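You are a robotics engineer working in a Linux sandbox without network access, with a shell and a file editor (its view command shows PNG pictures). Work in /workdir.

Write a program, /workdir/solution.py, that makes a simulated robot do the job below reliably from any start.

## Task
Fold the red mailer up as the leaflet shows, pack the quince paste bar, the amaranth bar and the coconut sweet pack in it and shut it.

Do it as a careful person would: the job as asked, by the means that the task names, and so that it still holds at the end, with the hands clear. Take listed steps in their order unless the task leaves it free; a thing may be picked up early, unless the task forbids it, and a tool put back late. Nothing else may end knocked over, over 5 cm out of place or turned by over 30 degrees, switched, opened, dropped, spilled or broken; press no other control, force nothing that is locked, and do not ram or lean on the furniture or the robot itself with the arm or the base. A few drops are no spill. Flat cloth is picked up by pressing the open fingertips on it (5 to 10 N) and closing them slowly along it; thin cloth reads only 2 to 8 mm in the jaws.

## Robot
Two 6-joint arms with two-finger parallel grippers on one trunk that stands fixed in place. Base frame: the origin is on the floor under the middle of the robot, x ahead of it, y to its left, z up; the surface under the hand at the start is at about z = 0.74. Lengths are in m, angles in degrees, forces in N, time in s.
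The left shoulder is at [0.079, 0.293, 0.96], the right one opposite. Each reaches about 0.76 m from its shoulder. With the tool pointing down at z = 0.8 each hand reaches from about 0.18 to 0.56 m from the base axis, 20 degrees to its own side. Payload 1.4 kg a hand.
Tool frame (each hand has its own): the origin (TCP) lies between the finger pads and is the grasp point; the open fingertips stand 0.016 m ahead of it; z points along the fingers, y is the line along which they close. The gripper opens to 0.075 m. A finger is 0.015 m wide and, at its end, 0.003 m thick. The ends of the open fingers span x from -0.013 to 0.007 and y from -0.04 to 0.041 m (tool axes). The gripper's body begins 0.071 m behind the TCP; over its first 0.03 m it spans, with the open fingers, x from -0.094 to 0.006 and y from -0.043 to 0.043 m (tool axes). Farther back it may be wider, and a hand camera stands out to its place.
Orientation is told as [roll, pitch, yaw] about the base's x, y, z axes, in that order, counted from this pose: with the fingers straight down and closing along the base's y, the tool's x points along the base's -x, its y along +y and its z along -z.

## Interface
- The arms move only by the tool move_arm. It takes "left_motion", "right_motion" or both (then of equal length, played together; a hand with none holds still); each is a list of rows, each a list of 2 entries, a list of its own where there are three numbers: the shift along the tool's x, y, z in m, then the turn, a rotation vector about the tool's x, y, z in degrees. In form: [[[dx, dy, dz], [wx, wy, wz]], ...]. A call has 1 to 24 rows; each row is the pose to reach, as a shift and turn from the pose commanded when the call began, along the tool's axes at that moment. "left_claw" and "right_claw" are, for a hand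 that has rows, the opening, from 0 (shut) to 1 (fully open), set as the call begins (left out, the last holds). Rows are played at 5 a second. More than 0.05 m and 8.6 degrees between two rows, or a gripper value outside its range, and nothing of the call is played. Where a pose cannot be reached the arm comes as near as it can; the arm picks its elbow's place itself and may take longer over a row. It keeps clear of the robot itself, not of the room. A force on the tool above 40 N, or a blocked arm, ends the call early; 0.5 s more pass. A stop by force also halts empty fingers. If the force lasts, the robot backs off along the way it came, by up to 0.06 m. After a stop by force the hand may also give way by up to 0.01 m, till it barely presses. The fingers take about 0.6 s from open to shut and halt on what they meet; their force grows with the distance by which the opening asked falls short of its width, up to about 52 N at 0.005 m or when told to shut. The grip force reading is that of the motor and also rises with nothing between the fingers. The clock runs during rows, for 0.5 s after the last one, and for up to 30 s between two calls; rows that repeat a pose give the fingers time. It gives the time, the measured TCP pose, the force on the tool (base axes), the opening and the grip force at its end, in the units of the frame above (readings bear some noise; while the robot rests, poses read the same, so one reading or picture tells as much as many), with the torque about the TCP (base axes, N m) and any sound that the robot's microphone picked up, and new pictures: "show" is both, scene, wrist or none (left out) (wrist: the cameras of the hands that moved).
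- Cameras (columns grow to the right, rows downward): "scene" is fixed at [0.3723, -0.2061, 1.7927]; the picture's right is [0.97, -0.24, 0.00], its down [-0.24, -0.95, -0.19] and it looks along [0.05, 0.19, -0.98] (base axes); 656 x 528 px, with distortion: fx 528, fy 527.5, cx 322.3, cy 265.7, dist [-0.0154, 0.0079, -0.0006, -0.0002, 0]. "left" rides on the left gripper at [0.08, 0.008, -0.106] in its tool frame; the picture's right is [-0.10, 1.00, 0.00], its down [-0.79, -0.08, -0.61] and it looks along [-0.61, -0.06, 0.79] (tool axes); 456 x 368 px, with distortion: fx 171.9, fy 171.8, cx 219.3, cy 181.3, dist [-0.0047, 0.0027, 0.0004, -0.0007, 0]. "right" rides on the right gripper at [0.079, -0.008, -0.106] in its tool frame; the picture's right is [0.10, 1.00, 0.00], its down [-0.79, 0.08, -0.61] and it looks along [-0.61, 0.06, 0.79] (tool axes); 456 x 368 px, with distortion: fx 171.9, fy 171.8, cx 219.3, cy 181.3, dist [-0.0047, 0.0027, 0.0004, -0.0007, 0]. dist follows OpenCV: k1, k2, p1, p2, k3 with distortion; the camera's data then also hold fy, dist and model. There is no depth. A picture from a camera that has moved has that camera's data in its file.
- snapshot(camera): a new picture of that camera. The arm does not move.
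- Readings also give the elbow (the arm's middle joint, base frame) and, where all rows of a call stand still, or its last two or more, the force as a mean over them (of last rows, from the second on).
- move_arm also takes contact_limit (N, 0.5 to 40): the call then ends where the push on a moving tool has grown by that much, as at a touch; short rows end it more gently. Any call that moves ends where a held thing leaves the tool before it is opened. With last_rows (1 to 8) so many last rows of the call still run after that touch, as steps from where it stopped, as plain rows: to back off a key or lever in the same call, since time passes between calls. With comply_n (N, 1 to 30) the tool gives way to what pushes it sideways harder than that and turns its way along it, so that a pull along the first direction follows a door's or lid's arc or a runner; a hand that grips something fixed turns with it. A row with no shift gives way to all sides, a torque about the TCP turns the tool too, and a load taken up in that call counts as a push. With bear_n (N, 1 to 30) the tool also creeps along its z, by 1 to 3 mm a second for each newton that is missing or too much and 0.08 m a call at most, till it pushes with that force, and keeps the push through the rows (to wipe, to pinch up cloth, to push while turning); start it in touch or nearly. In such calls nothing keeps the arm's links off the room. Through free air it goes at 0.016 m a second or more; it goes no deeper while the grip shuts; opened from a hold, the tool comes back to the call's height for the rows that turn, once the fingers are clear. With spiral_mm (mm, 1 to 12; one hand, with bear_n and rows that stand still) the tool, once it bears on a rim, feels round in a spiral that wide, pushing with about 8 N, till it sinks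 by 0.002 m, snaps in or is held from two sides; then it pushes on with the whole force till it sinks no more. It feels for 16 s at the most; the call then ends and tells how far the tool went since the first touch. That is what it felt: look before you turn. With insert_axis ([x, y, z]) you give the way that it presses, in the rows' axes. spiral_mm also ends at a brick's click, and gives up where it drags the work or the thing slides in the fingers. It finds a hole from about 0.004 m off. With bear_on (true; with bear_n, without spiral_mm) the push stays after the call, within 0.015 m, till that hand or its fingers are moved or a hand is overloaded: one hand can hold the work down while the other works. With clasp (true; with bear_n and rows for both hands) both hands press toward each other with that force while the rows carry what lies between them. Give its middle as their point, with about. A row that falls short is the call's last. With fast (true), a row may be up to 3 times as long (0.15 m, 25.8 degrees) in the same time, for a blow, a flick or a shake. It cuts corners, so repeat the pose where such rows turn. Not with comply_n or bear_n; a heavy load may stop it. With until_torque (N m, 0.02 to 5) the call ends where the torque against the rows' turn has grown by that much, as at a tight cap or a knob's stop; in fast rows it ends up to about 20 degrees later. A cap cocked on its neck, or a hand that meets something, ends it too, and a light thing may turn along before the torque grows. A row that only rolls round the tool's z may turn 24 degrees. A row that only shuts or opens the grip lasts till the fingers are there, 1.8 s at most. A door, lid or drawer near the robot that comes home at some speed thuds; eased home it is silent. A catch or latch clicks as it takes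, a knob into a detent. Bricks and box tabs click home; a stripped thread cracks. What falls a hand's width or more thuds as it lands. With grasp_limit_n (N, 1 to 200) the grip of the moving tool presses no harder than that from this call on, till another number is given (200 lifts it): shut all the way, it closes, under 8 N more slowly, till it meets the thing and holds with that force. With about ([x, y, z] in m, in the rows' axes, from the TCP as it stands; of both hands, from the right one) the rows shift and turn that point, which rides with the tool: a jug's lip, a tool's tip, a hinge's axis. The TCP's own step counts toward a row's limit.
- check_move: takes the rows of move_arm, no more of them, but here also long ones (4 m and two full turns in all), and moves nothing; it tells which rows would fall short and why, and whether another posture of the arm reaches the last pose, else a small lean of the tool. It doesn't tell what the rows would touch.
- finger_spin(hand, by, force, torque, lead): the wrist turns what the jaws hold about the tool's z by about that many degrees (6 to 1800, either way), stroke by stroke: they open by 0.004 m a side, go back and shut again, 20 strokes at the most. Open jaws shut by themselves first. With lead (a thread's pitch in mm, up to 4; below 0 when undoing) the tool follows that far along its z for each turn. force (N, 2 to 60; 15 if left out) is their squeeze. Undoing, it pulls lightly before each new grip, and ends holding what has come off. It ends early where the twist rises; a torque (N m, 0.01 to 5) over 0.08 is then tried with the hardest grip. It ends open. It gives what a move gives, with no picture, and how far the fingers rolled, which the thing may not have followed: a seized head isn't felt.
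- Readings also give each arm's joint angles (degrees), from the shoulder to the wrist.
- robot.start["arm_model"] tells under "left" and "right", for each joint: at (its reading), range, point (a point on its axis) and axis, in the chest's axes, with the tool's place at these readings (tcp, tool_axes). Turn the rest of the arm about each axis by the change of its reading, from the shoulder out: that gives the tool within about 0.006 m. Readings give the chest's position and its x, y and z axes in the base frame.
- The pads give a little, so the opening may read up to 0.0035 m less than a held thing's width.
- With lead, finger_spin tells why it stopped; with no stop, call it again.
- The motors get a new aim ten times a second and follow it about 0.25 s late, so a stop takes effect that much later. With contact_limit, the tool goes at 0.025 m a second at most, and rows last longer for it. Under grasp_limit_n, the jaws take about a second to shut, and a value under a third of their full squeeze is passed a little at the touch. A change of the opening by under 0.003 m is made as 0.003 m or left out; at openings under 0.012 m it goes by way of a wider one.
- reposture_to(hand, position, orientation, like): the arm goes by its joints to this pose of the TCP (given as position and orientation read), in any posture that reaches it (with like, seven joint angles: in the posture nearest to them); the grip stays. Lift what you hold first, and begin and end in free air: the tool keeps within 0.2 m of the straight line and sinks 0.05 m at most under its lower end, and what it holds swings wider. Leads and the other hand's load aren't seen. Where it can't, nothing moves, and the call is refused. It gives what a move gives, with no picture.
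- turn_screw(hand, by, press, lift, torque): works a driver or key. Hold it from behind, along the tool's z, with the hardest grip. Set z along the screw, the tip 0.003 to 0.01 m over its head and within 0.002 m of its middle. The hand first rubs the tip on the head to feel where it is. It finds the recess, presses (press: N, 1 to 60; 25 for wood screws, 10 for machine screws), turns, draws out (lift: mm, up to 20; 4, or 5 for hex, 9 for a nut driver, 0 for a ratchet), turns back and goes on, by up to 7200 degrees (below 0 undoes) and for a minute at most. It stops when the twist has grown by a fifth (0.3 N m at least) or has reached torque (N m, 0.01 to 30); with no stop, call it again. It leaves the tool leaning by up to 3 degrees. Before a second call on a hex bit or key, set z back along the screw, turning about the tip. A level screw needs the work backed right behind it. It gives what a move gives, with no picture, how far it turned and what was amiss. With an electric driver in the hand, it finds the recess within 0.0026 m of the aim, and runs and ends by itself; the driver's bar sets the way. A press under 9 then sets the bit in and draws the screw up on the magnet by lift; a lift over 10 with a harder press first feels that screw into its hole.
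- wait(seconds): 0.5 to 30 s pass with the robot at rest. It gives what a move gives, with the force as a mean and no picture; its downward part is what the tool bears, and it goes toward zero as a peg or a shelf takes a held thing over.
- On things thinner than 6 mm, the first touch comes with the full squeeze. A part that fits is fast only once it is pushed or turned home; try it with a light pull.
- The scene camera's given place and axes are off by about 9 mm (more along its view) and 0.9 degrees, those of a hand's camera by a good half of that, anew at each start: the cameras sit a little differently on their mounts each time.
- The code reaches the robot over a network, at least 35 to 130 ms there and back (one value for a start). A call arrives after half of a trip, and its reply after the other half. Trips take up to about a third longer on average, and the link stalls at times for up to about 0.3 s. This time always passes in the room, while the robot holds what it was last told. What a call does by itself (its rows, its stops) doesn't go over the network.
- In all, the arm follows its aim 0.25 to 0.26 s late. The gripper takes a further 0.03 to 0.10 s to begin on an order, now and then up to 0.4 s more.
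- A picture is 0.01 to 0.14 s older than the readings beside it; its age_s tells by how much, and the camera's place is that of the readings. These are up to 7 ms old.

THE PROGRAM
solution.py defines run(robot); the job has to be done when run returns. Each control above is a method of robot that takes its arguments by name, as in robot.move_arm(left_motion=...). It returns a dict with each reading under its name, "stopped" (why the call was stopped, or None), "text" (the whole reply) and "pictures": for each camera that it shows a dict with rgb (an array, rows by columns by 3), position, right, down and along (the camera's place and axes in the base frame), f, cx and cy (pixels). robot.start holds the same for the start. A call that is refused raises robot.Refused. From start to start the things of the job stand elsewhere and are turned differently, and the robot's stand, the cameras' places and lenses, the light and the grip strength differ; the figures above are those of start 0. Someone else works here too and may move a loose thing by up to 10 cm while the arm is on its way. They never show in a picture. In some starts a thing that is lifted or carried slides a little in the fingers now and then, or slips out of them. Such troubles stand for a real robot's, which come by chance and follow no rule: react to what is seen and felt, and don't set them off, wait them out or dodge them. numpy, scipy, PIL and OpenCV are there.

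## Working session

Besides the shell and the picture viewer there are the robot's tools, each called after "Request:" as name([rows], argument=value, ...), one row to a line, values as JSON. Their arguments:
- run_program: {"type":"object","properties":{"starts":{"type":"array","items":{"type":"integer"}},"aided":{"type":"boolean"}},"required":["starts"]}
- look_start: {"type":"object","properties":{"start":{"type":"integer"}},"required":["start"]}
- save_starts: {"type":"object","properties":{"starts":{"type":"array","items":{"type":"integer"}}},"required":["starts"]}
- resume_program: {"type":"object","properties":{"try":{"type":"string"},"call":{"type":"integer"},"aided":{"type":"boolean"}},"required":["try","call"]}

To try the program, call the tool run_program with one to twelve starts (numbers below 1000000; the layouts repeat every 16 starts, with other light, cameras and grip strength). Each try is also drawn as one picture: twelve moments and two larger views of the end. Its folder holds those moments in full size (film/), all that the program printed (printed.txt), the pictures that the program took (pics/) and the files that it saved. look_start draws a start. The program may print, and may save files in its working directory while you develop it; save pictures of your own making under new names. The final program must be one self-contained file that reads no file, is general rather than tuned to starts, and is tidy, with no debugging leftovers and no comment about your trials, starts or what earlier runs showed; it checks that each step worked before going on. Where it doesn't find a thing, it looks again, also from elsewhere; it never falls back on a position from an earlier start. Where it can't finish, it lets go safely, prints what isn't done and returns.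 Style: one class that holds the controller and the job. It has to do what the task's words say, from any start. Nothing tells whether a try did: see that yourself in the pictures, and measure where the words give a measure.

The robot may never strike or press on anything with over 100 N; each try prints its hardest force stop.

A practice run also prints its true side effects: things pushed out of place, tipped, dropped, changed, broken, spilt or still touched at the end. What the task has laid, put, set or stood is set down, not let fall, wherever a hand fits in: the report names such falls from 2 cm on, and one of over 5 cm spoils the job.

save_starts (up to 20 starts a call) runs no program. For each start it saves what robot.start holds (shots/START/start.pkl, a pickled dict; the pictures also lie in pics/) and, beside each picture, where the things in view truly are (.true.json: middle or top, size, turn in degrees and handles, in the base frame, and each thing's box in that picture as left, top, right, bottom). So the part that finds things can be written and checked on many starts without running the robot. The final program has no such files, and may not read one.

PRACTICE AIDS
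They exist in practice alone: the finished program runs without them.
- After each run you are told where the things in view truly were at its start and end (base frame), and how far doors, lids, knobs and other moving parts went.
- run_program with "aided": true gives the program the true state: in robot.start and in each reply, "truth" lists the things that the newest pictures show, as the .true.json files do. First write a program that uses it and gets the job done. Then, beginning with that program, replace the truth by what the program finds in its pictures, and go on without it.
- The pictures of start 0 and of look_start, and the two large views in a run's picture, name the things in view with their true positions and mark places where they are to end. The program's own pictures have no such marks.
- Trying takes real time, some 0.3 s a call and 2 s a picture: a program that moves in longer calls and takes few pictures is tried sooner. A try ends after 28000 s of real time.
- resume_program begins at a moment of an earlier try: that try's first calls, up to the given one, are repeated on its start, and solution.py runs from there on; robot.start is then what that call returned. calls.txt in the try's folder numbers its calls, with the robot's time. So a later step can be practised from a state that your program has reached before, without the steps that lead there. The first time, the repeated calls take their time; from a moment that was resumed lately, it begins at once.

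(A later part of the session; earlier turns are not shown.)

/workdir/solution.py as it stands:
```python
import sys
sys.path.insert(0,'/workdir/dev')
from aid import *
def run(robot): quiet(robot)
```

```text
truly, at the end (base frame, m): red mailer left wall top middle [0.357, 0.094, 0.8], turned to 80.2 degrees (shut 90.0, open 0.0); red mailer right wall top middle [0.396, -0.093, 0.8], turned to 80.8 degrees (shut 90.0, open 0.0); red mailer left outer wall middle [0.357, 0.097, 0.771], turned to 89.6 degrees (shut 90.0, open 0.0); red mailer left inner wall middle [0.358, 0.09, 0.772], turned to 98.9 degrees (shut 90.0, open 0.0); red mailer left lid wing middle [0.359, 0.086, 0.776], turned to 90.2 degrees (shut 90.0, open 0.0); red mailer right outer wall middle [0.397, -0.096, 0.771], turned to 89.6 degrees (shut 90.0, open 0.0); red mailer right inner wall middle [0.395, -0.089, 0.772], turned to 98.4 degrees (shut 90.0, open 0.0); red mailer front wall middle [0.319, -0.012, 0.77], turned to 89.6 degrees (shut 90.0, open 0.0); red mailer tuck flap middle [0.322, -0.011, 0.769], turned to 88.0 degrees (shut 90.0, open 0.0); red mailer lid middle [0.377, 0.001, 0.797], turned to 91.5 degrees (shut 90.0, open 0.0); red mailer back wall middle [0.434, 0.012, 0.771], turned to 90.8 degrees (shut 90.0, open 0.0)
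truly, parts that move: red mailer left back ear turns from 90 (shut) to 0 (open) degrees: 0 at the start, -78.8 to 145.1 on the way, 89.5 at the end; red mailer left lid wing turns from 90 (shut) to 0 (open) degrees: 0 at the start, 0 to 172 on the way, 90.2 at the end; red mailer left wall top turns from 90 (shut) to 0 (open) degrees: 0 at the start, 0 to 99.6 on the way, 80.2 at the end; red mailer left inner wall turns from 90 (shut) to 0 (open) degrees: 0 at the start, 0 to 107 on the way, 98.9 at the end; red mailer left outer wall turns from 90 (shut) to 0 (open) degrees: -0 at the start, -0 to 90.4 on the way, 89.6 at the end; red mailer lid turns from 90 (shut) to 0 (open) degrees: -0 at the start, -32 to 91.5 on the way, 91.5 at the end; red mailer back wall turns from 90 (shut) to 0 (open) degrees: -0 at the start, -0.1 to 161.2 on the way, 90.8 at the end; red mailer tuck flap turns from 90 (shut) to 0 (open) degrees: -0 at the start, -0 to 103.7 on the way, 88 at the end
retries {'start the flaps': 2, 'set the box straight': 2}
The mailer is folded, packed and shut.
L=92 T=88 li=99 lw=90 ri=98 rw=90 |-0,1,-0 r-0,-0,0 qui 56,2,13 y0 t0 | ama -58,2,12 y0 t0 | coc -0,3,12 y1 t0 |

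start 70: the program ran to its end; ended at 731 s after 463 calls; force stops 1, the hardest at 40 N; side effects: none; picture: runs/109_start70/film.png
truly, at the start (base frame, m): red mailer middle [0.502, -0.119, 0.741], turned 38.0 degrees; quince paste bar middle [0.54, 0.263, 0.75], turned -155.0 degrees; red mailer inside top [0.5, -0.116, 0.743], turned 38.0 degrees; amaranth bar middle [0.428, 0.212, 0.749], turned -106.0 degrees; coconut sweet pack middle [0.398, -0.41, 0.749], turned -45.0 degrees; red mailer left back ear middle [0.353, -0.125, 0.741], turned to 0.0 degrees (shut 90.0, open 0.0); red mailer left lid wing middle [0.309, -0.047, 0.741], turned to 0.0 degrees (shut 90.0, open 0.0); red mailer left wall top middle [0.376, -0.217, 0.741], turned to 0.0 degrees (shut 90.0, open 0.0); red mailer left inner wall middle [0.351, -0.237, 0.741], turned to 0.0 degrees (shut 90.0, open 0.0); red mailer left outer wall middle [0.402, -0.198, 0.741], turned to -0.0 degrees (shut 90.0, open 0.0); red mailer back wall middle [0.448, -0.05, 0.741], turned to -0.0 degrees (shut 90.0, open 0.0); red mailer lid middle [0.395, 0.018, 0.741], turned to -0.0 degrees (shut 90.0, open 0.0); red mailer left front ear middle [0.46, -0.262, 0.741], turned to -0.0 degrees (shut 90.0, open 0.0); red mailer tuck flap middle [0.344, 0.084, 0.741], turned to -0.0 degrees (shut 90.0, open 0.0); red mailer front wall middle [0.556, -0.188, 0.741], turned to 0.0 degrees (shut 90.0, open 0.0); red mailer right lid wing middle [0.48, 0.086, 0.741], turned to 0.0 degrees (shut 90.0, open 0.0)
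truly, at the end (base frame, m): red mailer middle [0.377, 0.0, 0.741], turned -78.0 degrees; red mailer left wall top middle [0.357, 0.093, 0.8], turned to 81.5 degrees (shut 90.0, open 0.0); red mailer right wall top middle [0.398, -0.093, 0.8], turned to 82.0 degrees (shut 90.0, open 0.0); red mailer left outer wall middle [0.357, 0.096, 0.771], turned to 89.6 degrees (shut 90.0, open 0.0); red mailer left inner wall middle [0.358, 0.09, 0.772], turned to 97.7 degrees (shut 90.0, open 0.0); red mailer left lid wing middle [0.36, 0.085, 0.776], turned to 90.9 degrees (shut 90.0, open 0.0); red mailer right outer wall middle [0.398, -0.096, 0.771], turned to 89.6 degrees (shut 90.0, open 0.0); red mailer right lid wing middle [0.396, -0.085, 0.776], turned to 90.1 degrees (shut 90.0, open 0.0); red mailer right inner wall middle [0.397, -0.089, 0.772], turned to 97.2 degrees (shut 90.0, open 0.0); red mailer lid middle [0.378, 0.0, 0.797], turned to 91.4 degrees (shut 90.0, open 0.0); red mailer front wall middle [0.32, -0.012, 0.77], turned to 89.5 degrees (shut 90.0, open 0.0); red mailer tuck flap middle [0.323, -0.012, 0.769], turned to 88.1 degrees (shut 90.0, open 0.0); red mailer back wall middle [0.435, 0.013, 0.771], turned to 90.9 degrees (shut 90.0, open 0.0)
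truly, parts that move: red mailer left back ear turns from 90 (shut) to 0 (open) degrees: 0 at the start, -78.8 to 143.9 on the way, 89.5 at the end; red mailer left lid wing turns from 90 (shut) to 0 (open) degrees: 0 at the start, 0 to 172 on the way, 90.9 at the end; red mailer left wall top turns from 90 (shut) to 0 (open) degrees: 0 at the start, -0.1 to 99.6 on the way, 81.5 at the end; red mailer left inner wall turns from 90 (shut) to 0 (open) degrees: 0 at the start, 0 to 109.3 on the way, 97.7 at the end; red mailer left outer wall turns from 90 (shut) to 0 (open) degrees: -0 at the start, -0 to 90.4 on the way, 89.6 at the end; red mailer back wall turns from 90 (shut) to 0 (open) degrees: -0 at the start, -0 to 161.5 on the way, 90.9 at the end; red mailer lid turns from 90 (shut) to 0 (open) degrees: -0 at the start, -31.2 to 91.5 on the way, 91.4 at the end; red mailer left front ear turns from 90 (shut) to 0 (open) degrees: -0 at the start, -4.9 to 143.7 on the way, 89.5 at the end
retries {'set the box straight': 3, 'pack the coconut sweet pack': 2}
   ># 135 stopped in row 12 (left hand): the force on the tool passed its limit at 40 N (the readings are from after the stop
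The mailer is folded, packed and shut.
L=91 T=88 li=98 lw=91 ri=97 rw=90 |-0,-0,-0 r-0,0,-0 qui 54,4,13 y1 t0 | ama -59,3,12 y-0 t0 | coc -1,4,12 y-1 t0 |

start 72: the program ran to its end; ended at 749 s after 471 calls; force stops 0; side effects: none; picture: runs/109_start72/film.png
truly, at the start (base frame, m): red mailer middle [0.425, -0.064, 0.741], turned 65.0 degrees; quince paste bar middle [0.378, 0.181, 0.75], turned -160.0 degrees; red mailer inside top [0.421, -0.062, 0.743], turned 65.0 degrees; amaranth bar middle [0.422, 0.346, 0.749], turned 33.0 degrees; coconut sweet pack middle [0.334, -0.391, 0.749], turned -149.0 degrees; red mailer left back ear middle [0.295, -0.137, 0.741], turned to 0.0 degrees (shut 90.0, open 0.0); red mailer left outer wall middle [0.37, -0.18, 0.741], turned to -0.0 degrees (shut 90.0, open 0.0); red mailer left wall top middle [0.357, -0.209, 0.741], turned to 0.0 degrees (shut 90.0, open 0.0); red mailer left lid wing middle [0.22, -0.087, 0.741], turned to 0.0 degrees (shut 90.0, open 0.0); red mailer left inner wall middle [0.343, -0.238, 0.741], turned to 0.0 degrees (shut 90.0, open 0.0); red mailer back wall middle [0.345, -0.027, 0.741], turned to -0.0 degrees (shut 90.0, open 0.0); red mailer lid middle [0.267, 0.01, 0.741], turned to -0.0 degrees (shut 90.0, open 0.0); red mailer left front ear middle [0.452, -0.211, 0.741], turned to -0.0 degrees (shut 90.0, open 0.0); red mailer right lid wing middle [0.312, 0.109, 0.741], turned to 0.0 degrees (shut 90.0, open 0.0); red mailer tuck flap middle [0.192, 0.045, 0.741], turned to -0.0 degrees (shut 90.0, open 0.0); red mailer front wall middle [0.504, -0.102, 0.741], turned to 0.0 degrees (shut 90.0, open 0.0)
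truly, at the end (base frame, m): red mailer left wall top middle [0.354, 0.09, 0.8], turned to 80.4 degrees (shut 90.0, open 0.0); red mailer right wall top middle [0.394, -0.096, 0.8], turned to 80.7 degrees (shut 90.0, open 0.0); red mailer left outer wall middle [0.354, 0.093, 0.771], turned to 89.6 degrees (shut 90.0, open 0.0); red mailer left inner wall middle [0.355, 0.086, 0.772], turned to 98.8 degrees (shut 90.0, open 0.0); red mailer left lid wing middle [0.357, 0.082, 0.776], turned to 90.8 degrees (shut 90.0, open 0.0); red mailer right outer wall middle [0.395, -0.099, 0.771], turned to 89.6 degrees (shut 90.0, open 0.0); red mailer right lid wing middle [0.393, -0.088, 0.776], turned to 90.0 degrees (shut 90.0, open 0.0); red mailer right inner wall middle [0.394, -0.092, 0.772], turned to 98.5 degrees (shut 90.0, open 0.0); red mailer front wall middle [0.317, -0.016, 0.77], turned to 89.5 degrees (shut 90.0, open 0.0); red mailer tuck flap middle [0.319, -0.015, 0.769], turned to 88.0 degrees (shut 90.0, open 0.0); red mailer lid middle [0.375, -0.003, 0.797], turned to 91.5 degrees (shut 90.0, open 0.0); red mailer back wall middle [0.432, 0.009, 0.771], turned to 90.8 degrees (shut 90.0, open 0.0)
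truly, parts that move: red mailer left back ear turns from 90 (shut) to 0 (open) degrees: 0 at the start, -77.7 to 142.6 on the way, 89.5 at the end; red mailer left outer wall turns from 90 (shut) to 0 (open) degrees: -0 at the start, -0 to 90.4 on the way, 89.6 at the end; red mailer left wall top turns from 90 (shut) to 0 (open) degrees: 0 at the start, 0 to 99.6 on the way, 80.4 at the end; red mailer left lid wing turns from 90 (shut) to 0 (open) degrees: 0 at the start, 0 to 172 on the way, 90.8 at the end; red mailer left inner wall turns from 90 (shut) to 0 (open) degrees: 0 at the start, 0 to 109.2 on the way, 98.8 at the end; red mailer back wall turns from 90 (shut) to 0 (open) degrees: -0 at the start, -0.1 to 160.8 on the way, 90.8 at the end; red mailer lid turns from 90 (shut) to 0 (open) degrees: -0 at the start, -30.3 to 91.5 on the way, 91.5 at the end; red mailer left front ear turns from 90 (shut) to 0 (open) degrees: -0 at the start, -12.1 to 148.1 on the way, 89.5 at the end
retries {'start the flaps': 3, 'set the box straight': 2, 'pack the quince paste bar': 2, 'pack the amaranth bar': 2}
The mailer is folded, packed and shut.
L=92 T=88 li=99 lw=91 ri=98 rw=90 |-0,0,-0 r-0,0,-0 qui 55,7,13 y1 t0 | ama -54,3,12 y1 t0 | coc -0,4,12 y1 t0 |

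start 74: the program ran to its end; ended at 699 s after 458 calls; force stops 0; side effects: none; picture: runs/109_start74/film.png
truly, at the start (base frame, m): red mailer middle [0.586, 0.276, 0.741], turned 98.0 degrees; quince paste bar middle [0.411, 0.464, 0.75], turned -23.0 degrees; red mailer inside top [0.582, 0.275, 0.743], turned 98.0 degrees; amaranth bar middle [0.271, 0.369, 0.749], turned 6.0 degrees; coconut sweet pack middle [0.332, -0.074, 0.749], turned 175.0 degrees; red mailer right lid wing middle [0.397, 0.36, 0.741], turned to 0.0 degrees (shut 90.0, open 0.0); red mailer tuck flap middle [0.331, 0.241, 0.741], turned to -0.0 degrees (shut 90.0, open 0.0); red mailer lid middle [0.413, 0.253, 0.741], turned to -0.0 degrees (shut 90.0, open 0.0); red mailer right back ear middle [0.484, 0.384, 0.741], turned to 0.0 degrees (shut 90.0, open 0.0); red mailer left lid wing middle [0.426, 0.145, 0.741], turned to 0.0 degrees (shut 90.0, open 0.0); red mailer back wall middle [0.499, 0.264, 0.741], turned to -0.0 degrees (shut 90.0, open 0.0); red mailer left back ear middle [0.516, 0.144, 0.741], turned to 0.0 degrees (shut 90.0, open 0.0); red mailer right outer wall middle [0.569, 0.402, 0.741], turned to -0.0 degrees (shut 90.0, open 0.0); red mailer right wall top middle [0.565, 0.434, 0.741], turned to 0.0 degrees (shut 90.0, open 0.0); red mailer right inner wall middle [0.56, 0.466, 0.741], turned to 0.0 degrees (shut 90.0, open 0.0); red mailer left inner wall middle [0.612, 0.086, 0.741], turned to 0.0 degrees (shut 90.0, open 0.0)
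truly, at the end (base frame, m): red mailer left wall top middle [0.36, 0.094, 0.8], turned to 80.5 degrees (shut 90.0, open 0.0); red mailer left outer wall middle [0.359, 0.098, 0.771], turned to 89.6 degrees (shut 90.0, open 0.0); red mailer right wall top middle [0.401, -0.092, 0.8], turned to 80.4 degrees (shut 90.0, open 0.0); red mailer left lid wing middle [0.363, 0.087, 0.777], turned to 90.1 degrees (shut 90.0, open 0.0); red mailer left inner wall middle [0.361, 0.091, 0.772], turned to 98.7 degrees (shut 90.0, open 0.0); red mailer right outer wall middle [0.402, -0.095, 0.771], turned to 89.6 degrees (shut 90.0, open 0.0); red mailer right inner wall middle [0.4, -0.088, 0.772], turned to 98.7 degrees (shut 90.0, open 0.0); red mailer lid middle [0.382, 0.002, 0.798], turned to 91.5 degrees (shut 90.0, open 0.0); red mailer front wall middle [0.322, -0.011, 0.77], turned to 89.4 degrees (shut 90.0, open 0.0); red mailer tuck flap middle [0.326, -0.011, 0.771], turned to 88.0 degrees (shut 90.0, open 0.0); red mailer back wall middle [0.438, 0.014, 0.771], turned to 89.8 degrees (shut 90.0, open 0.0)
truly, parts that move: red mailer right lid wing turns from 90 (shut) to 0 (open) degrees: 0 at the start, 0 to 172 on the way, 89.7 at the end; red mailer tuck flap turns from 90 (shut) to 0 (open) degrees: -0 at the start, -0 to 103.5 on the way, 88 at the end; red mailer lid turns from 90 (shut) to 0 (open) degrees: -0 at the start, -26.8 to 91.5 on the way, 91.5 at the end; red mailer right back ear turns from 90 (shut) to 0 (open) degrees: 0 at the start, -76.6 to 144 on the way, 89.5 at the end; red mailer left lid wing turns from 90 (shut) to 0 (open) degrees: 0 at the start, 0 to 172 on the way, 90.1 at the end; red mailer back wall turns from 90 (shut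) to 0 (open) degrees: -0 at the start, -0.1 to 160.4 on the way, 89.8 at the end; red mailer left back ear turns from 90 (shut) to 0 (open) degrees: 0 at the start, -76.6 to 144.5 on the way, 89.5 at the end; red mailer right outer wall turns from 90 (shut) to 0 (open) degrees: -0 at the start, -0 to 90.4 on the way, 89.6 at the end
retries {'start the flaps': 2, 'set the box straight': 2, 'pack the quince paste bar': 3}
   ># 170 the left forearm leant on something, up to 7 N
The mailer is folded, packed and shut.
L=92 T=88 li=99 lw=90 ri=99 rw=90 |0,-1,-0 r-0,-0,0 qui 52,-1,13 y-0 t0 | ama -60,4,12 y-2 t0 | coc -4,5,12 y2 t0 |

start 75: the program ran to its end; ended at 668 s after 449 calls; force stops 0; side effects: none; picture: runs/109_start75/film.png
truly, at the start (base frame, m): red mailer middle [0.424, -0.03, 0.741], turned -101.0 degrees; quince paste bar middle [0.432, 0.287, 0.75], turned 87.0 degrees; red mailer inside top [0.428, -0.031, 0.743], turned -101.0 degrees; amaranth bar middle [0.572, 0.465, 0.749], turned -23.0 degrees; coconut sweet pack middle [0.549, -0.253, 0.749], turned 99.0 degrees; red mailer right front ear middle [0.316, -0.132, 0.741], turned to -0.0 degrees (shut 90.0, open 0.0); red mailer right outer wall middle [0.4, -0.155, 0.741], turned to -0.0 degrees (shut 90.0, open 0.0); red mailer front wall middle [0.338, -0.013, 0.741], turned to 0.0 degrees (shut 90.0, open 0.0); red mailer right wall top middle [0.394, -0.187, 0.741], turned to 0.0 degrees (shut 90.0, open 0.0); red mailer right inner wall middle [0.388, -0.218, 0.741], turned to 0.0 degrees (shut 90.0, open 0.0); red mailer right back ear middle [0.486, -0.165, 0.741], turned to 0.0 degrees (shut 90.0, open 0.0); red mailer back wall middle [0.51, -0.046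, 0.741], turned to -0.0 degrees (shut 90.0, open 0.0); red mailer left front ear middle [0.361, 0.105, 0.741], turned to -0.0 degrees (shut 90.0, open 0.0); red mailer left inner wall middle [0.46, 0.158, 0.741], turned to 0.0 degrees (shut 90.0, open 0.0); red mailer left wall top middle [0.454, 0.127, 0.741], turned to 0.0 degrees (shut 90.0, open 0.0); red mailer left outer wall middle [0.448, 0.095, 0.741], turned to -0.0 degrees (shut 90.0, open 0.0)
truly, at the end (base frame, m): red mailer left wall top middle [0.362, 0.096, 0.8], turned to 80.3 degrees (shut 90.0, open 0.0); red mailer left outer wall middle [0.361, 0.1, 0.771], turned to 89.6 degrees (shut 90.0, open 0.0); red mailer right wall top middle [0.406, -0.089, 0.8], turned to 80.5 degrees (shut 90.0, open 0.0); red mailer left lid wing middle [0.364, 0.089, 0.776], turned to 89.0 degrees (shut 90.0, open 0.0); red mailer left inner wall middle [0.363, 0.093, 0.772], turned to 98.9 degrees (shut 90.0, open 0.0); red mailer right outer wall middle [0.406, -0.092, 0.771], turned to 89.6 degrees (shut 90.0, open 0.0); red mailer right lid wing middle [0.404, -0.081, 0.776], turned to 90.0 degrees (shut 90.0, open 0.0); red mailer right inner wall middle [0.405, -0.085, 0.772], turned to 98.7 degrees (shut 90.0, open 0.0); red mailer lid middle [0.385, 0.004, 0.797], turned to 91.5 degrees (shut 90.0, open 0.0); red mailer front wall middle [0.326, -0.01, 0.77], turned to 89.7 degrees (shut 90.0, open 0.0); red mailer tuck flap middle [0.329, -0.009, 0.769], turned to 88.0 degrees (shut 90.0, open 0.0); red mailer back wall middle [0.441, 0.017, 0.771], turned to 90.8 degrees (shut 90.0, open 0.0)
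truly, parts that move: red mailer right front ear turns from 90 (shut) to 0 (open) degrees: -0 at the start, -8.9 to 141.8 on the way, 89.5 at the end; red mailer right outer wall turns from 90 (shut) to 0 (open) degrees: -0 at the start, -0.1 to 90.4 on the way, 89.6 at the end; red mailer front wall turns from 90 (shut) to 0 (open) degrees: 0 at the start, 0 to 139 on the way, 89.7 at the end; red mailer right wall top turns from 90 (shut) to 0 (open) degrees: 0 at the start, 0 to 98 on the way, 80.5 at the end; red mailer right inner wall turns from 90 (shut) to 0 (open) degrees: 0 at the start, 0 to 103.5 on the way, 98.7 at the end; red mailer right back ear turns from 90 (shut) to 0 (open) degrees: 0 at the start, -77.4 to 142.2 on the way, 89.5 at the end; red mailer back wall turns from 90 (shut) to 0 (open) degrees: -0 at the start, -0.1 to 160.7 on the way, 90.8 at the end; red mailer left front ear turns from 90 (shut) to 0 (open) degrees: -0 at the start, -8.9 to 145.4 on the way, 89.5 at the end
retries {'set the box straight': 2}
The mailer is folded, packed and shut.
L=92 T=88 li=99 lw=89 ri=99 rw=90 |0,1,-0 r-0,-0,0 qui 53,7,13 y3 t0 | ama -58,2,12 y1 t0 | coc -3,5,12 y1 t0 |

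start 78: the program ran to its end; ended at 646 s after 437 calls; force stops 0; side effects: none; picture: runs/109_start78/film.png
truly, at the start (base frame, m): red mailer middle [0.401, -0.012, 0.741], turned -72.0 degrees; quince paste bar middle [0.595, 0.246, 0.75], turned 73.0 degrees; red mailer inside top [0.405, -0.011, 0.743], turned -72.0 degrees; amaranth bar middle [0.341, 0.29, 0.749], turned -31.0 degrees; coconut sweet pack middle [0.502, -0.324, 0.749], turned -31.0 degrees; red mailer left inner wall middle [0.341, 0.17, 0.741], turned to 0.0 degrees (shut 90.0, open 0.0); red mailer front wall middle [0.318, -0.04, 0.741], turned to 0.0 degrees (shut 90.0, open 0.0); red mailer left wall top middle [0.351, 0.139, 0.741], turned to 0.0 degrees (shut 90.0, open 0.0); red mailer right front ear middle [0.356, -0.154, 0.741], turned to -0.0 degrees (shut 90.0, open 0.0); red mailer left outer wall middle [0.361, 0.109, 0.741], turned to -0.0 degrees (shut 90.0, open 0.0); red mailer left back ear middle [0.446, 0.13, 0.741], turned to 0.0 degrees (shut 90.0, open 0.0); red mailer right outer wall middle [0.441, -0.134, 0.741], turned to -0.0 degrees (shut 90.0, open 0.0); red mailer left front ear middle [0.281, 0.076, 0.741], turned to -0.0 degrees (shut 90.0, open 0.0); red mailer right wall top middle [0.451, -0.164, 0.741], turned to 0.0 degrees (shut 90.0, open 0.0); red mailer right inner wall middle [0.461, -0.195, 0.741], turned to 0.0 degrees (shut 90.0, open 0.0); red mailer back wall middle [0.485, 0.015, 0.741], turned to -0.0 degrees (shut 90.0, open 0.0)
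truly, at the end (base frame, m): red mailer left wall top middle [0.36, 0.094, 0.8], turned to 80.2 degrees (shut 90.0, open 0.0); red mailer right wall top middle [0.4, -0.092, 0.8], turned to 80.2 degrees (shut 90.0, open 0.0); red mailer left outer wall middle [0.359, 0.097, 0.771], turned to 89.6 degrees (shut 90.0, open 0.0); red mailer left inner wall middle [0.361, 0.09, 0.772], turned to 99.0 degrees (shut 90.0, open 0.0); red mailer left lid wing middle [0.362, 0.086, 0.776], turned to 90.6 degrees (shut 90.0, open 0.0); red mailer right outer wall middle [0.401, -0.095, 0.771], turned to 89.6 degrees (shut 90.0, open 0.0); red mailer right inner wall middle [0.399, -0.088, 0.772], turned to 99.0 degrees (shut 90.0, open 0.0); red mailer front wall middle [0.322, -0.011, 0.77], turned to 89.4 degrees (shut 90.0, open 0.0); red mailer tuck flap middle [0.325, -0.011, 0.769], turned to 88.1 degrees (shut 90.0, open 0.0); red mailer lid middle [0.381, 0.001, 0.797], turned to 91.4 degrees (shut 90.0, open 0.0); red mailer back wall middle [0.437, 0.014, 0.771], turned to 90.9 degrees (shut 90.0, open 0.0)
truly, parts that move: red mailer left inner wall turns from 90 (shut) to 0 (open) degrees: 0 at the start, -0.1 to 108.4 on the way, 99 at the end; red mailer front wall turns from 90 (shut) to 0 (open) degrees: 0 at the start, 0 to 143.5 on the way, 89.4 at the end; red mailer left wall top turns from 90 (shut) to 0 (open) degrees: 0 at the start, -0.1 to 99.5 on the way, 80.2 at the end; red mailer right front ear turns from 90 (shut) to 0 (open) degrees: -0 at the start, -19.7 to 145 on the way, 89.5 at the end; red mailer left outer wall turns from 90 (shut) to 0 (open) degrees: -0 at the start, -0 to 90.4 on the way, 89.6 at the end; red mailer left back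 ear turns from 90 (shut) to 0 (open) degrees: 0 at the start, -78.1 to 142.9 on the way, 89.5 at the end; red mailer right outer wall turns from 90 (shut) to 0 (open) degrees: -0 at the start, -0.1 to 90.4 on the way, 89.6 at the end; red mailer left front ear turns from 90 (shut) to 0 (open) degrees: -0 at the start, -19.7 to 145.7 on the way, 89.5 at the end
retries {'set the box straight': 2}
The mailer is folded, packed and shut.
L=91 T=88 li=99 lw=91 ri=99 rw=90 |-0,0,0 r-0,-0,0 qui 54,1,13 y2 t0 | ama -57,5,12 y-2 t0 | coc -3,5,12 y-0 t0 |

start 79: the program ran to its end; ended at 671 s after 447 calls; force stops 0; side effects: none; picture: runs/109_start79/film.png
truly, at the start (base frame, m): red mailer middle [0.441, -0.004, 0.741], turned -87.0 degrees; quince paste bar middle [0.324, 0.201, 0.75], turned 129.0 degrees; red mailer inside top [0.445, -0.004, 0.743], turned -87.0 degrees; amaranth bar middle [0.493, 0.351, 0.749], turned -5.0 degrees; coconut sweet pack middle [0.405, -0.345, 0.749], turned -13.0 degrees; red mailer right front ear middle [0.36, -0.13, 0.741], turned to -0.0 degrees (shut 90.0, open 0.0); red mailer front wall middle [0.353, -0.009, 0.741], turned to 0.0 degrees (shut 90.0, open 0.0); red mailer right outer wall middle [0.447, -0.131, 0.741], turned to -0.0 degrees (shut 90.0, open 0.0); red mailer right wall top middle [0.449, -0.164, 0.741], turned to 0.0 degrees (shut 90.0, open 0.0); red mailer right inner wall middle [0.451, -0.196, 0.741], turned to 0.0 degrees (shut 90.0, open 0.0); red mailer left front ear middle [0.348, 0.112, 0.741], turned to -0.0 degrees (shut 90.0, open 0.0); red mailer right back ear middle [0.533, -0.12, 0.741], turned to 0.0 degrees (shut 90.0, open 0.0); red mailer back wall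 middle [0.529, 0.0, 0.741], turned to -0.0 degrees (shut 90.0, open 0.0); red mailer left outer wall middle [0.434, 0.123, 0.741], turned to -0.0 degrees (shut 90.0, open 0.0); red mailer left wall top middle [0.432, 0.156, 0.741], turned to 0.0 degrees (shut 90.0, open 0.0); red mailer left inner wall middle [0.431, 0.187, 0.741], turned to 0.0 degrees (shut 90.0, open 0.0)
truly, at the end (base frame, m): red mailer left wall top middle [0.357, 0.09, 0.8], turned to 80.8 degrees (shut 90.0, open 0.0); red mailer right wall top middle [0.396, -0.096, 0.8], turned to 80.6 degrees (shut 90.0, open 0.0); red mailer left outer wall middle [0.356, 0.094, 0.771], turned to 89.6 degrees (shut 90.0, open 0.0); red mailer left inner wall middle [0.358, 0.087, 0.772], turned to 98.4 degrees (shut 90.0, open 0.0); red mailer left lid wing middle [0.359, 0.082, 0.776], turned to 90.1 degrees (shut 90.0, open 0.0); red mailer right outer wall middle [0.397, -0.099, 0.771], turned to 89.6 degrees (shut 90.0, open 0.0); red mailer right inner wall middle [0.395, -0.092, 0.772], turned to 98.6 degrees (shut 90.0, open 0.0); red mailer front wall middle [0.319, -0.015, 0.77], turned to 89.6 degrees (shut 90.0, open 0.0); red mailer tuck flap middle [0.322, -0.014, 0.769], turned to 88.0 degrees (shut 90.0, open 0.0); red mailer lid middle [0.377, -0.003, 0.797], turned to 91.5 degrees (shut 90.0, open 0.0); red mailer back wall middle [0.434, 0.009, 0.771], turned to 90.8 degrees (shut 90.0, open 0.0)
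truly, parts that move: red mailer right front ear turns from 90 (shut) to 0 (open) degrees: -0 at the start, -7.9 to 141.3 on the way, 89.5 at the end; red mailer front wall turns from 90 (shut) to 0 (open) degrees: 0 at the start, 0 to 138.6 on the way, 89.6 at the end; red mailer right outer wall turns from 90 (shut) to 0 (open) degrees: -0 at the start, -0 to 90.4 on the way, 89.6 at the end; red mailer right wall top turns from 90 (shut) to 0 (open) degrees: 0 at the start, -0.1 to 97.6 on the way, 80.6 at the end; red mailer right inner wall turns from 90 (shut) to 0 (open) degrees: 0 at the start, 0 to 107.3 on the way, 98.6 at the end; red mailer left front ear turns from 90 (shut) to 0 (open) degrees: -0 at the start, -7.9 to 146.4 on the way, 89.5 at the end; red mailer right back ear turns from 90 (shut) to 0 (open) degrees: 0 at the start, -78.8 to 141 on the way, 89.5 at the end; red mailer back wall turns from 90 (shut) to 0 (open) degrees: -0 at the start, -0 to 161.4 on the way, 90.8 at the end
retries {'set the box straight': 2}
The mailer is folded, packed and shut.
L=92 T=88 li=98 lw=90 ri=99 rw=90 |0,1,-0 r-0,-0,0 qui 53,-0,13 y1 t0 | ama -57,-2,12 y-1 t0 | coc -1,4,12 y-1 t0 |
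```

```bash
cd /workdir; mkdir -p dev/v109; cp dev/{core,sight,control,eyes,job}.py dev/v109/; python dev/build.py; cp solution.py dev/solution_109.py; cut -c1-170 runs/109_start74/log.txt; grep -E "^  1(6[5-9]|7[0-2]) " runs/109_start74/moves.txt | cut -c1-200; grep -E "^#1(6[0-9]|7[0-9])" runs/109_start74/show.txt | cut -c1-150
```

```text
1440 lines
adjust True 11 / 11 worst [4.8 5.8] touch [] gauge [ 0.8 -0.3  0.2] 3s
qui [410. 469.  66.] err [-1.  5. -1.]
flat [588. 276. 100.] err [1. 0. 2.]
stroke 18 22 [-116. -266.    0.] 0
flat [484.  56. 104.] err [-2.  3.  2.]
stroke 8 23 [-13. -43.   0.] 76
flat [460.  48. 128.] err [-1. -3. -1.]
stroke 16 16 [  1. -14.   0.] 52
flat [388.  40. 180.] err [-2. -2.  1.]
adjust True 11 / 11 worst [5.8 7. ] touch [0.4 4.2 0.5 2.  0.6 0.5] gauge [ 1.4 -1.3  0.3] 3s
== start the flaps @82 t=103
look F=14 T=0 [387.  43. 179.] err [ 1. -1.  0.] 0.95 1s
== start the flaps @102 t=131
look F=14 T=19 [386.  44. 178.] err [ 1. -0.  0.] 0.95 1s
== raise the back wall @116 t=149
look B=96 L=-11 T=15 lbe=-43(-47) rbe=-43 [387.  38. 179.] err [ 2. -1.  0.] 0.94 1s
== raise the front wall @136 t=192
look F=81(91) [387.  37. 179.] err [2. 1. 0.] 0.86 1s
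== set the box straight @154 t=225
look  [387.   1. -90.] err [ 2. -0.  0.] 0.86 1s
== fold the right ears in @168 t=249
   ># 170 the left forearm leant on something, up to 7 N
look rfe=80(83) rbe=82 [387.   0. -90.] err [ 3. -1.  0.] 0.93 1s
== fold the left ears in @186 t=282
look lfe=83 lbe=82 [387.   1. -90.] err [ 2. -0.  0.] 0.95 1s
== lock the right side @204 t=316
   ># 230 heard: click, click
look ro=90 rt=80 ri=99 [392.   1. -89.] err [ 2. -1.  0.] 0.83 1s
== lock the left side @240 t=368
   ># 256 stopped in row 2 (left hand): the held thing left the tool; the commanded pose is now the measured one
   ># 261 heard: click, click
look lo=90 lt=80 li=99 [393.   1. -88.] err [ 2. -0.  0.] 0.74 1s
== pack the quince paste bar @271 t=411
qui [406. 469.  67.] err [-6.  6. -0.]
look  [393.   1. -88.] err [ 2. -1.  0.] 0.74 1s
== pack the quince paste bar @286 t=438
qui [336. 534.  66.] err [-5.  8.  0.]
look  [393.   1. -88.] err [ 2. -0.  0.] 0.74 1s
== pack the quince paste bar @296 t=451
qui [334. 533.  67.] err [-7.  6.  1.]
look  [393.   1. -88.] err [ 2. -0.  0.] 0.76 1s
[49.  0.  0.] qui 47,2,13 y-1 t0 | ama -371,-111,9 y-86 t0 | coc 379,11,9 y-2 t0 | 
== pack the amaranth bar @313 t=482
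look  [393.   1. -88.] err [ 2. -0.  0.] 0.77 1s
[-56.   7.   1.] qui 47,2,13 y-1 t0 | ama -53,6,12 y-1 t0 | coc 379,11,9 y-2 t0 | 
== pack the coconut sweet pack @330 t=514
look  [393.   1. -88.] err [ 2. -0.  0.] 0.77 1s
[-3.  7.  1.] qui 52,3,13 y0 t0 | ama -59,8,12 y-3 t0 | coc -3,8,12 y1 t0 | 
== fold the right wing @347 t=542
look lw=0 rw=90 [393.  -0. -88.] err [ 2. -0.  0.] 0.78 1s
== fold the left wing @362 t=566
look lw=90 rw=90 [392.  -2. -88.] err [ 2. -1.  0.] 0.78 1s
== fold the tuck flap @377 t=588
look T=49 [391.  -3. -87.] err [ 2. -1.  0.] 0.79 1s
== lower the lid @391 t=609
== set the box straight @391 t=609
look  [376.   1. -79.] err [ 2. -0.  0.] 0.78 1s
look L=39(42) lw=90 rw=90 [377.   1. -79.] err [-0. -1. -0.] 0.80 1s
== tuck the flap in @421 t=650
look L=75 T=99(106) [380.   1. -78.] err [1. 0. 0.] 0.81 1s
== press the lid home @443 t=681
look L=92 T=88(106) [380.   1. -78.] err [ 1.  0. -0.] 0.84 1s
The mailer is folded, packed and shut.
== end @458 t=699
  165 peer:20 l e[ 1  0 -1] dq[ 0.4  0.   0.1 -0.3  0.3  0.3] F[-1 -3 -1] r e[-1  0  1] dq[-0.   0.1 -0.2  0.1 -0.5 -0.2] F[ 0  0 -1]
  168 peer:20 l e[ 1 -1 -1] dq[ 0.6 -0.5  0.3 -0.5  0.7  0.8] F[-1  2  1] r e[ 0  1 -1] dq[-0.2  0.6 -0.2  0.1 -0.4 -0.5] F[-1  0  0]
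  169 fold_ears:188 l e[-1  0  0] dq[-0.2 -0.2  0.4 -0.3 -0.1 -0. ] F[-1 -3  0] r e[-1  1  1] dq[ 0.1  0.1 -0.1 -0.2 -0.5 -0.1] F[ 0 -1  2]
  170 fold_ears:189 l e[ 1  2 10] dq[-0.2 -1.3 -0.5  1.4 -0.4  0.1] F[-6 -4 25] r e[-2  0  1] dq[-0.   0.1 -0.4  0.4 -0.8 -0.5] F[ 0  1 -3]
  171 fold_ears:192 r e[-1  3  0] dq[-0.   0.3 -0.4 -0.2  0.  -0.3] F[0 1 0]
#170 hold l(-54,-8,6) e(1,2,10) F(-6,-4,25) o0 B=83 F=81 L=-11 T=15 lbe=-43 rbe=-43 |-0,-2,0 r-0,-0,-0
#172 front r(61,-31,28) e(-1,2,-0) F(0,1,-0) o0 B=83 F=76 L=-11 T=15 lbe=-43 rbe=-43 rfe=141 |-0,-2,0 r0,-0,-0
#176 back r(59,29,28) e(-2,-1,1) F(1,-2,1) o0 B=86 F=75 L=-11 T=15 lbe=-43 rbe=144 rfe=80 |0,-2,0 r0,-0,-0
```

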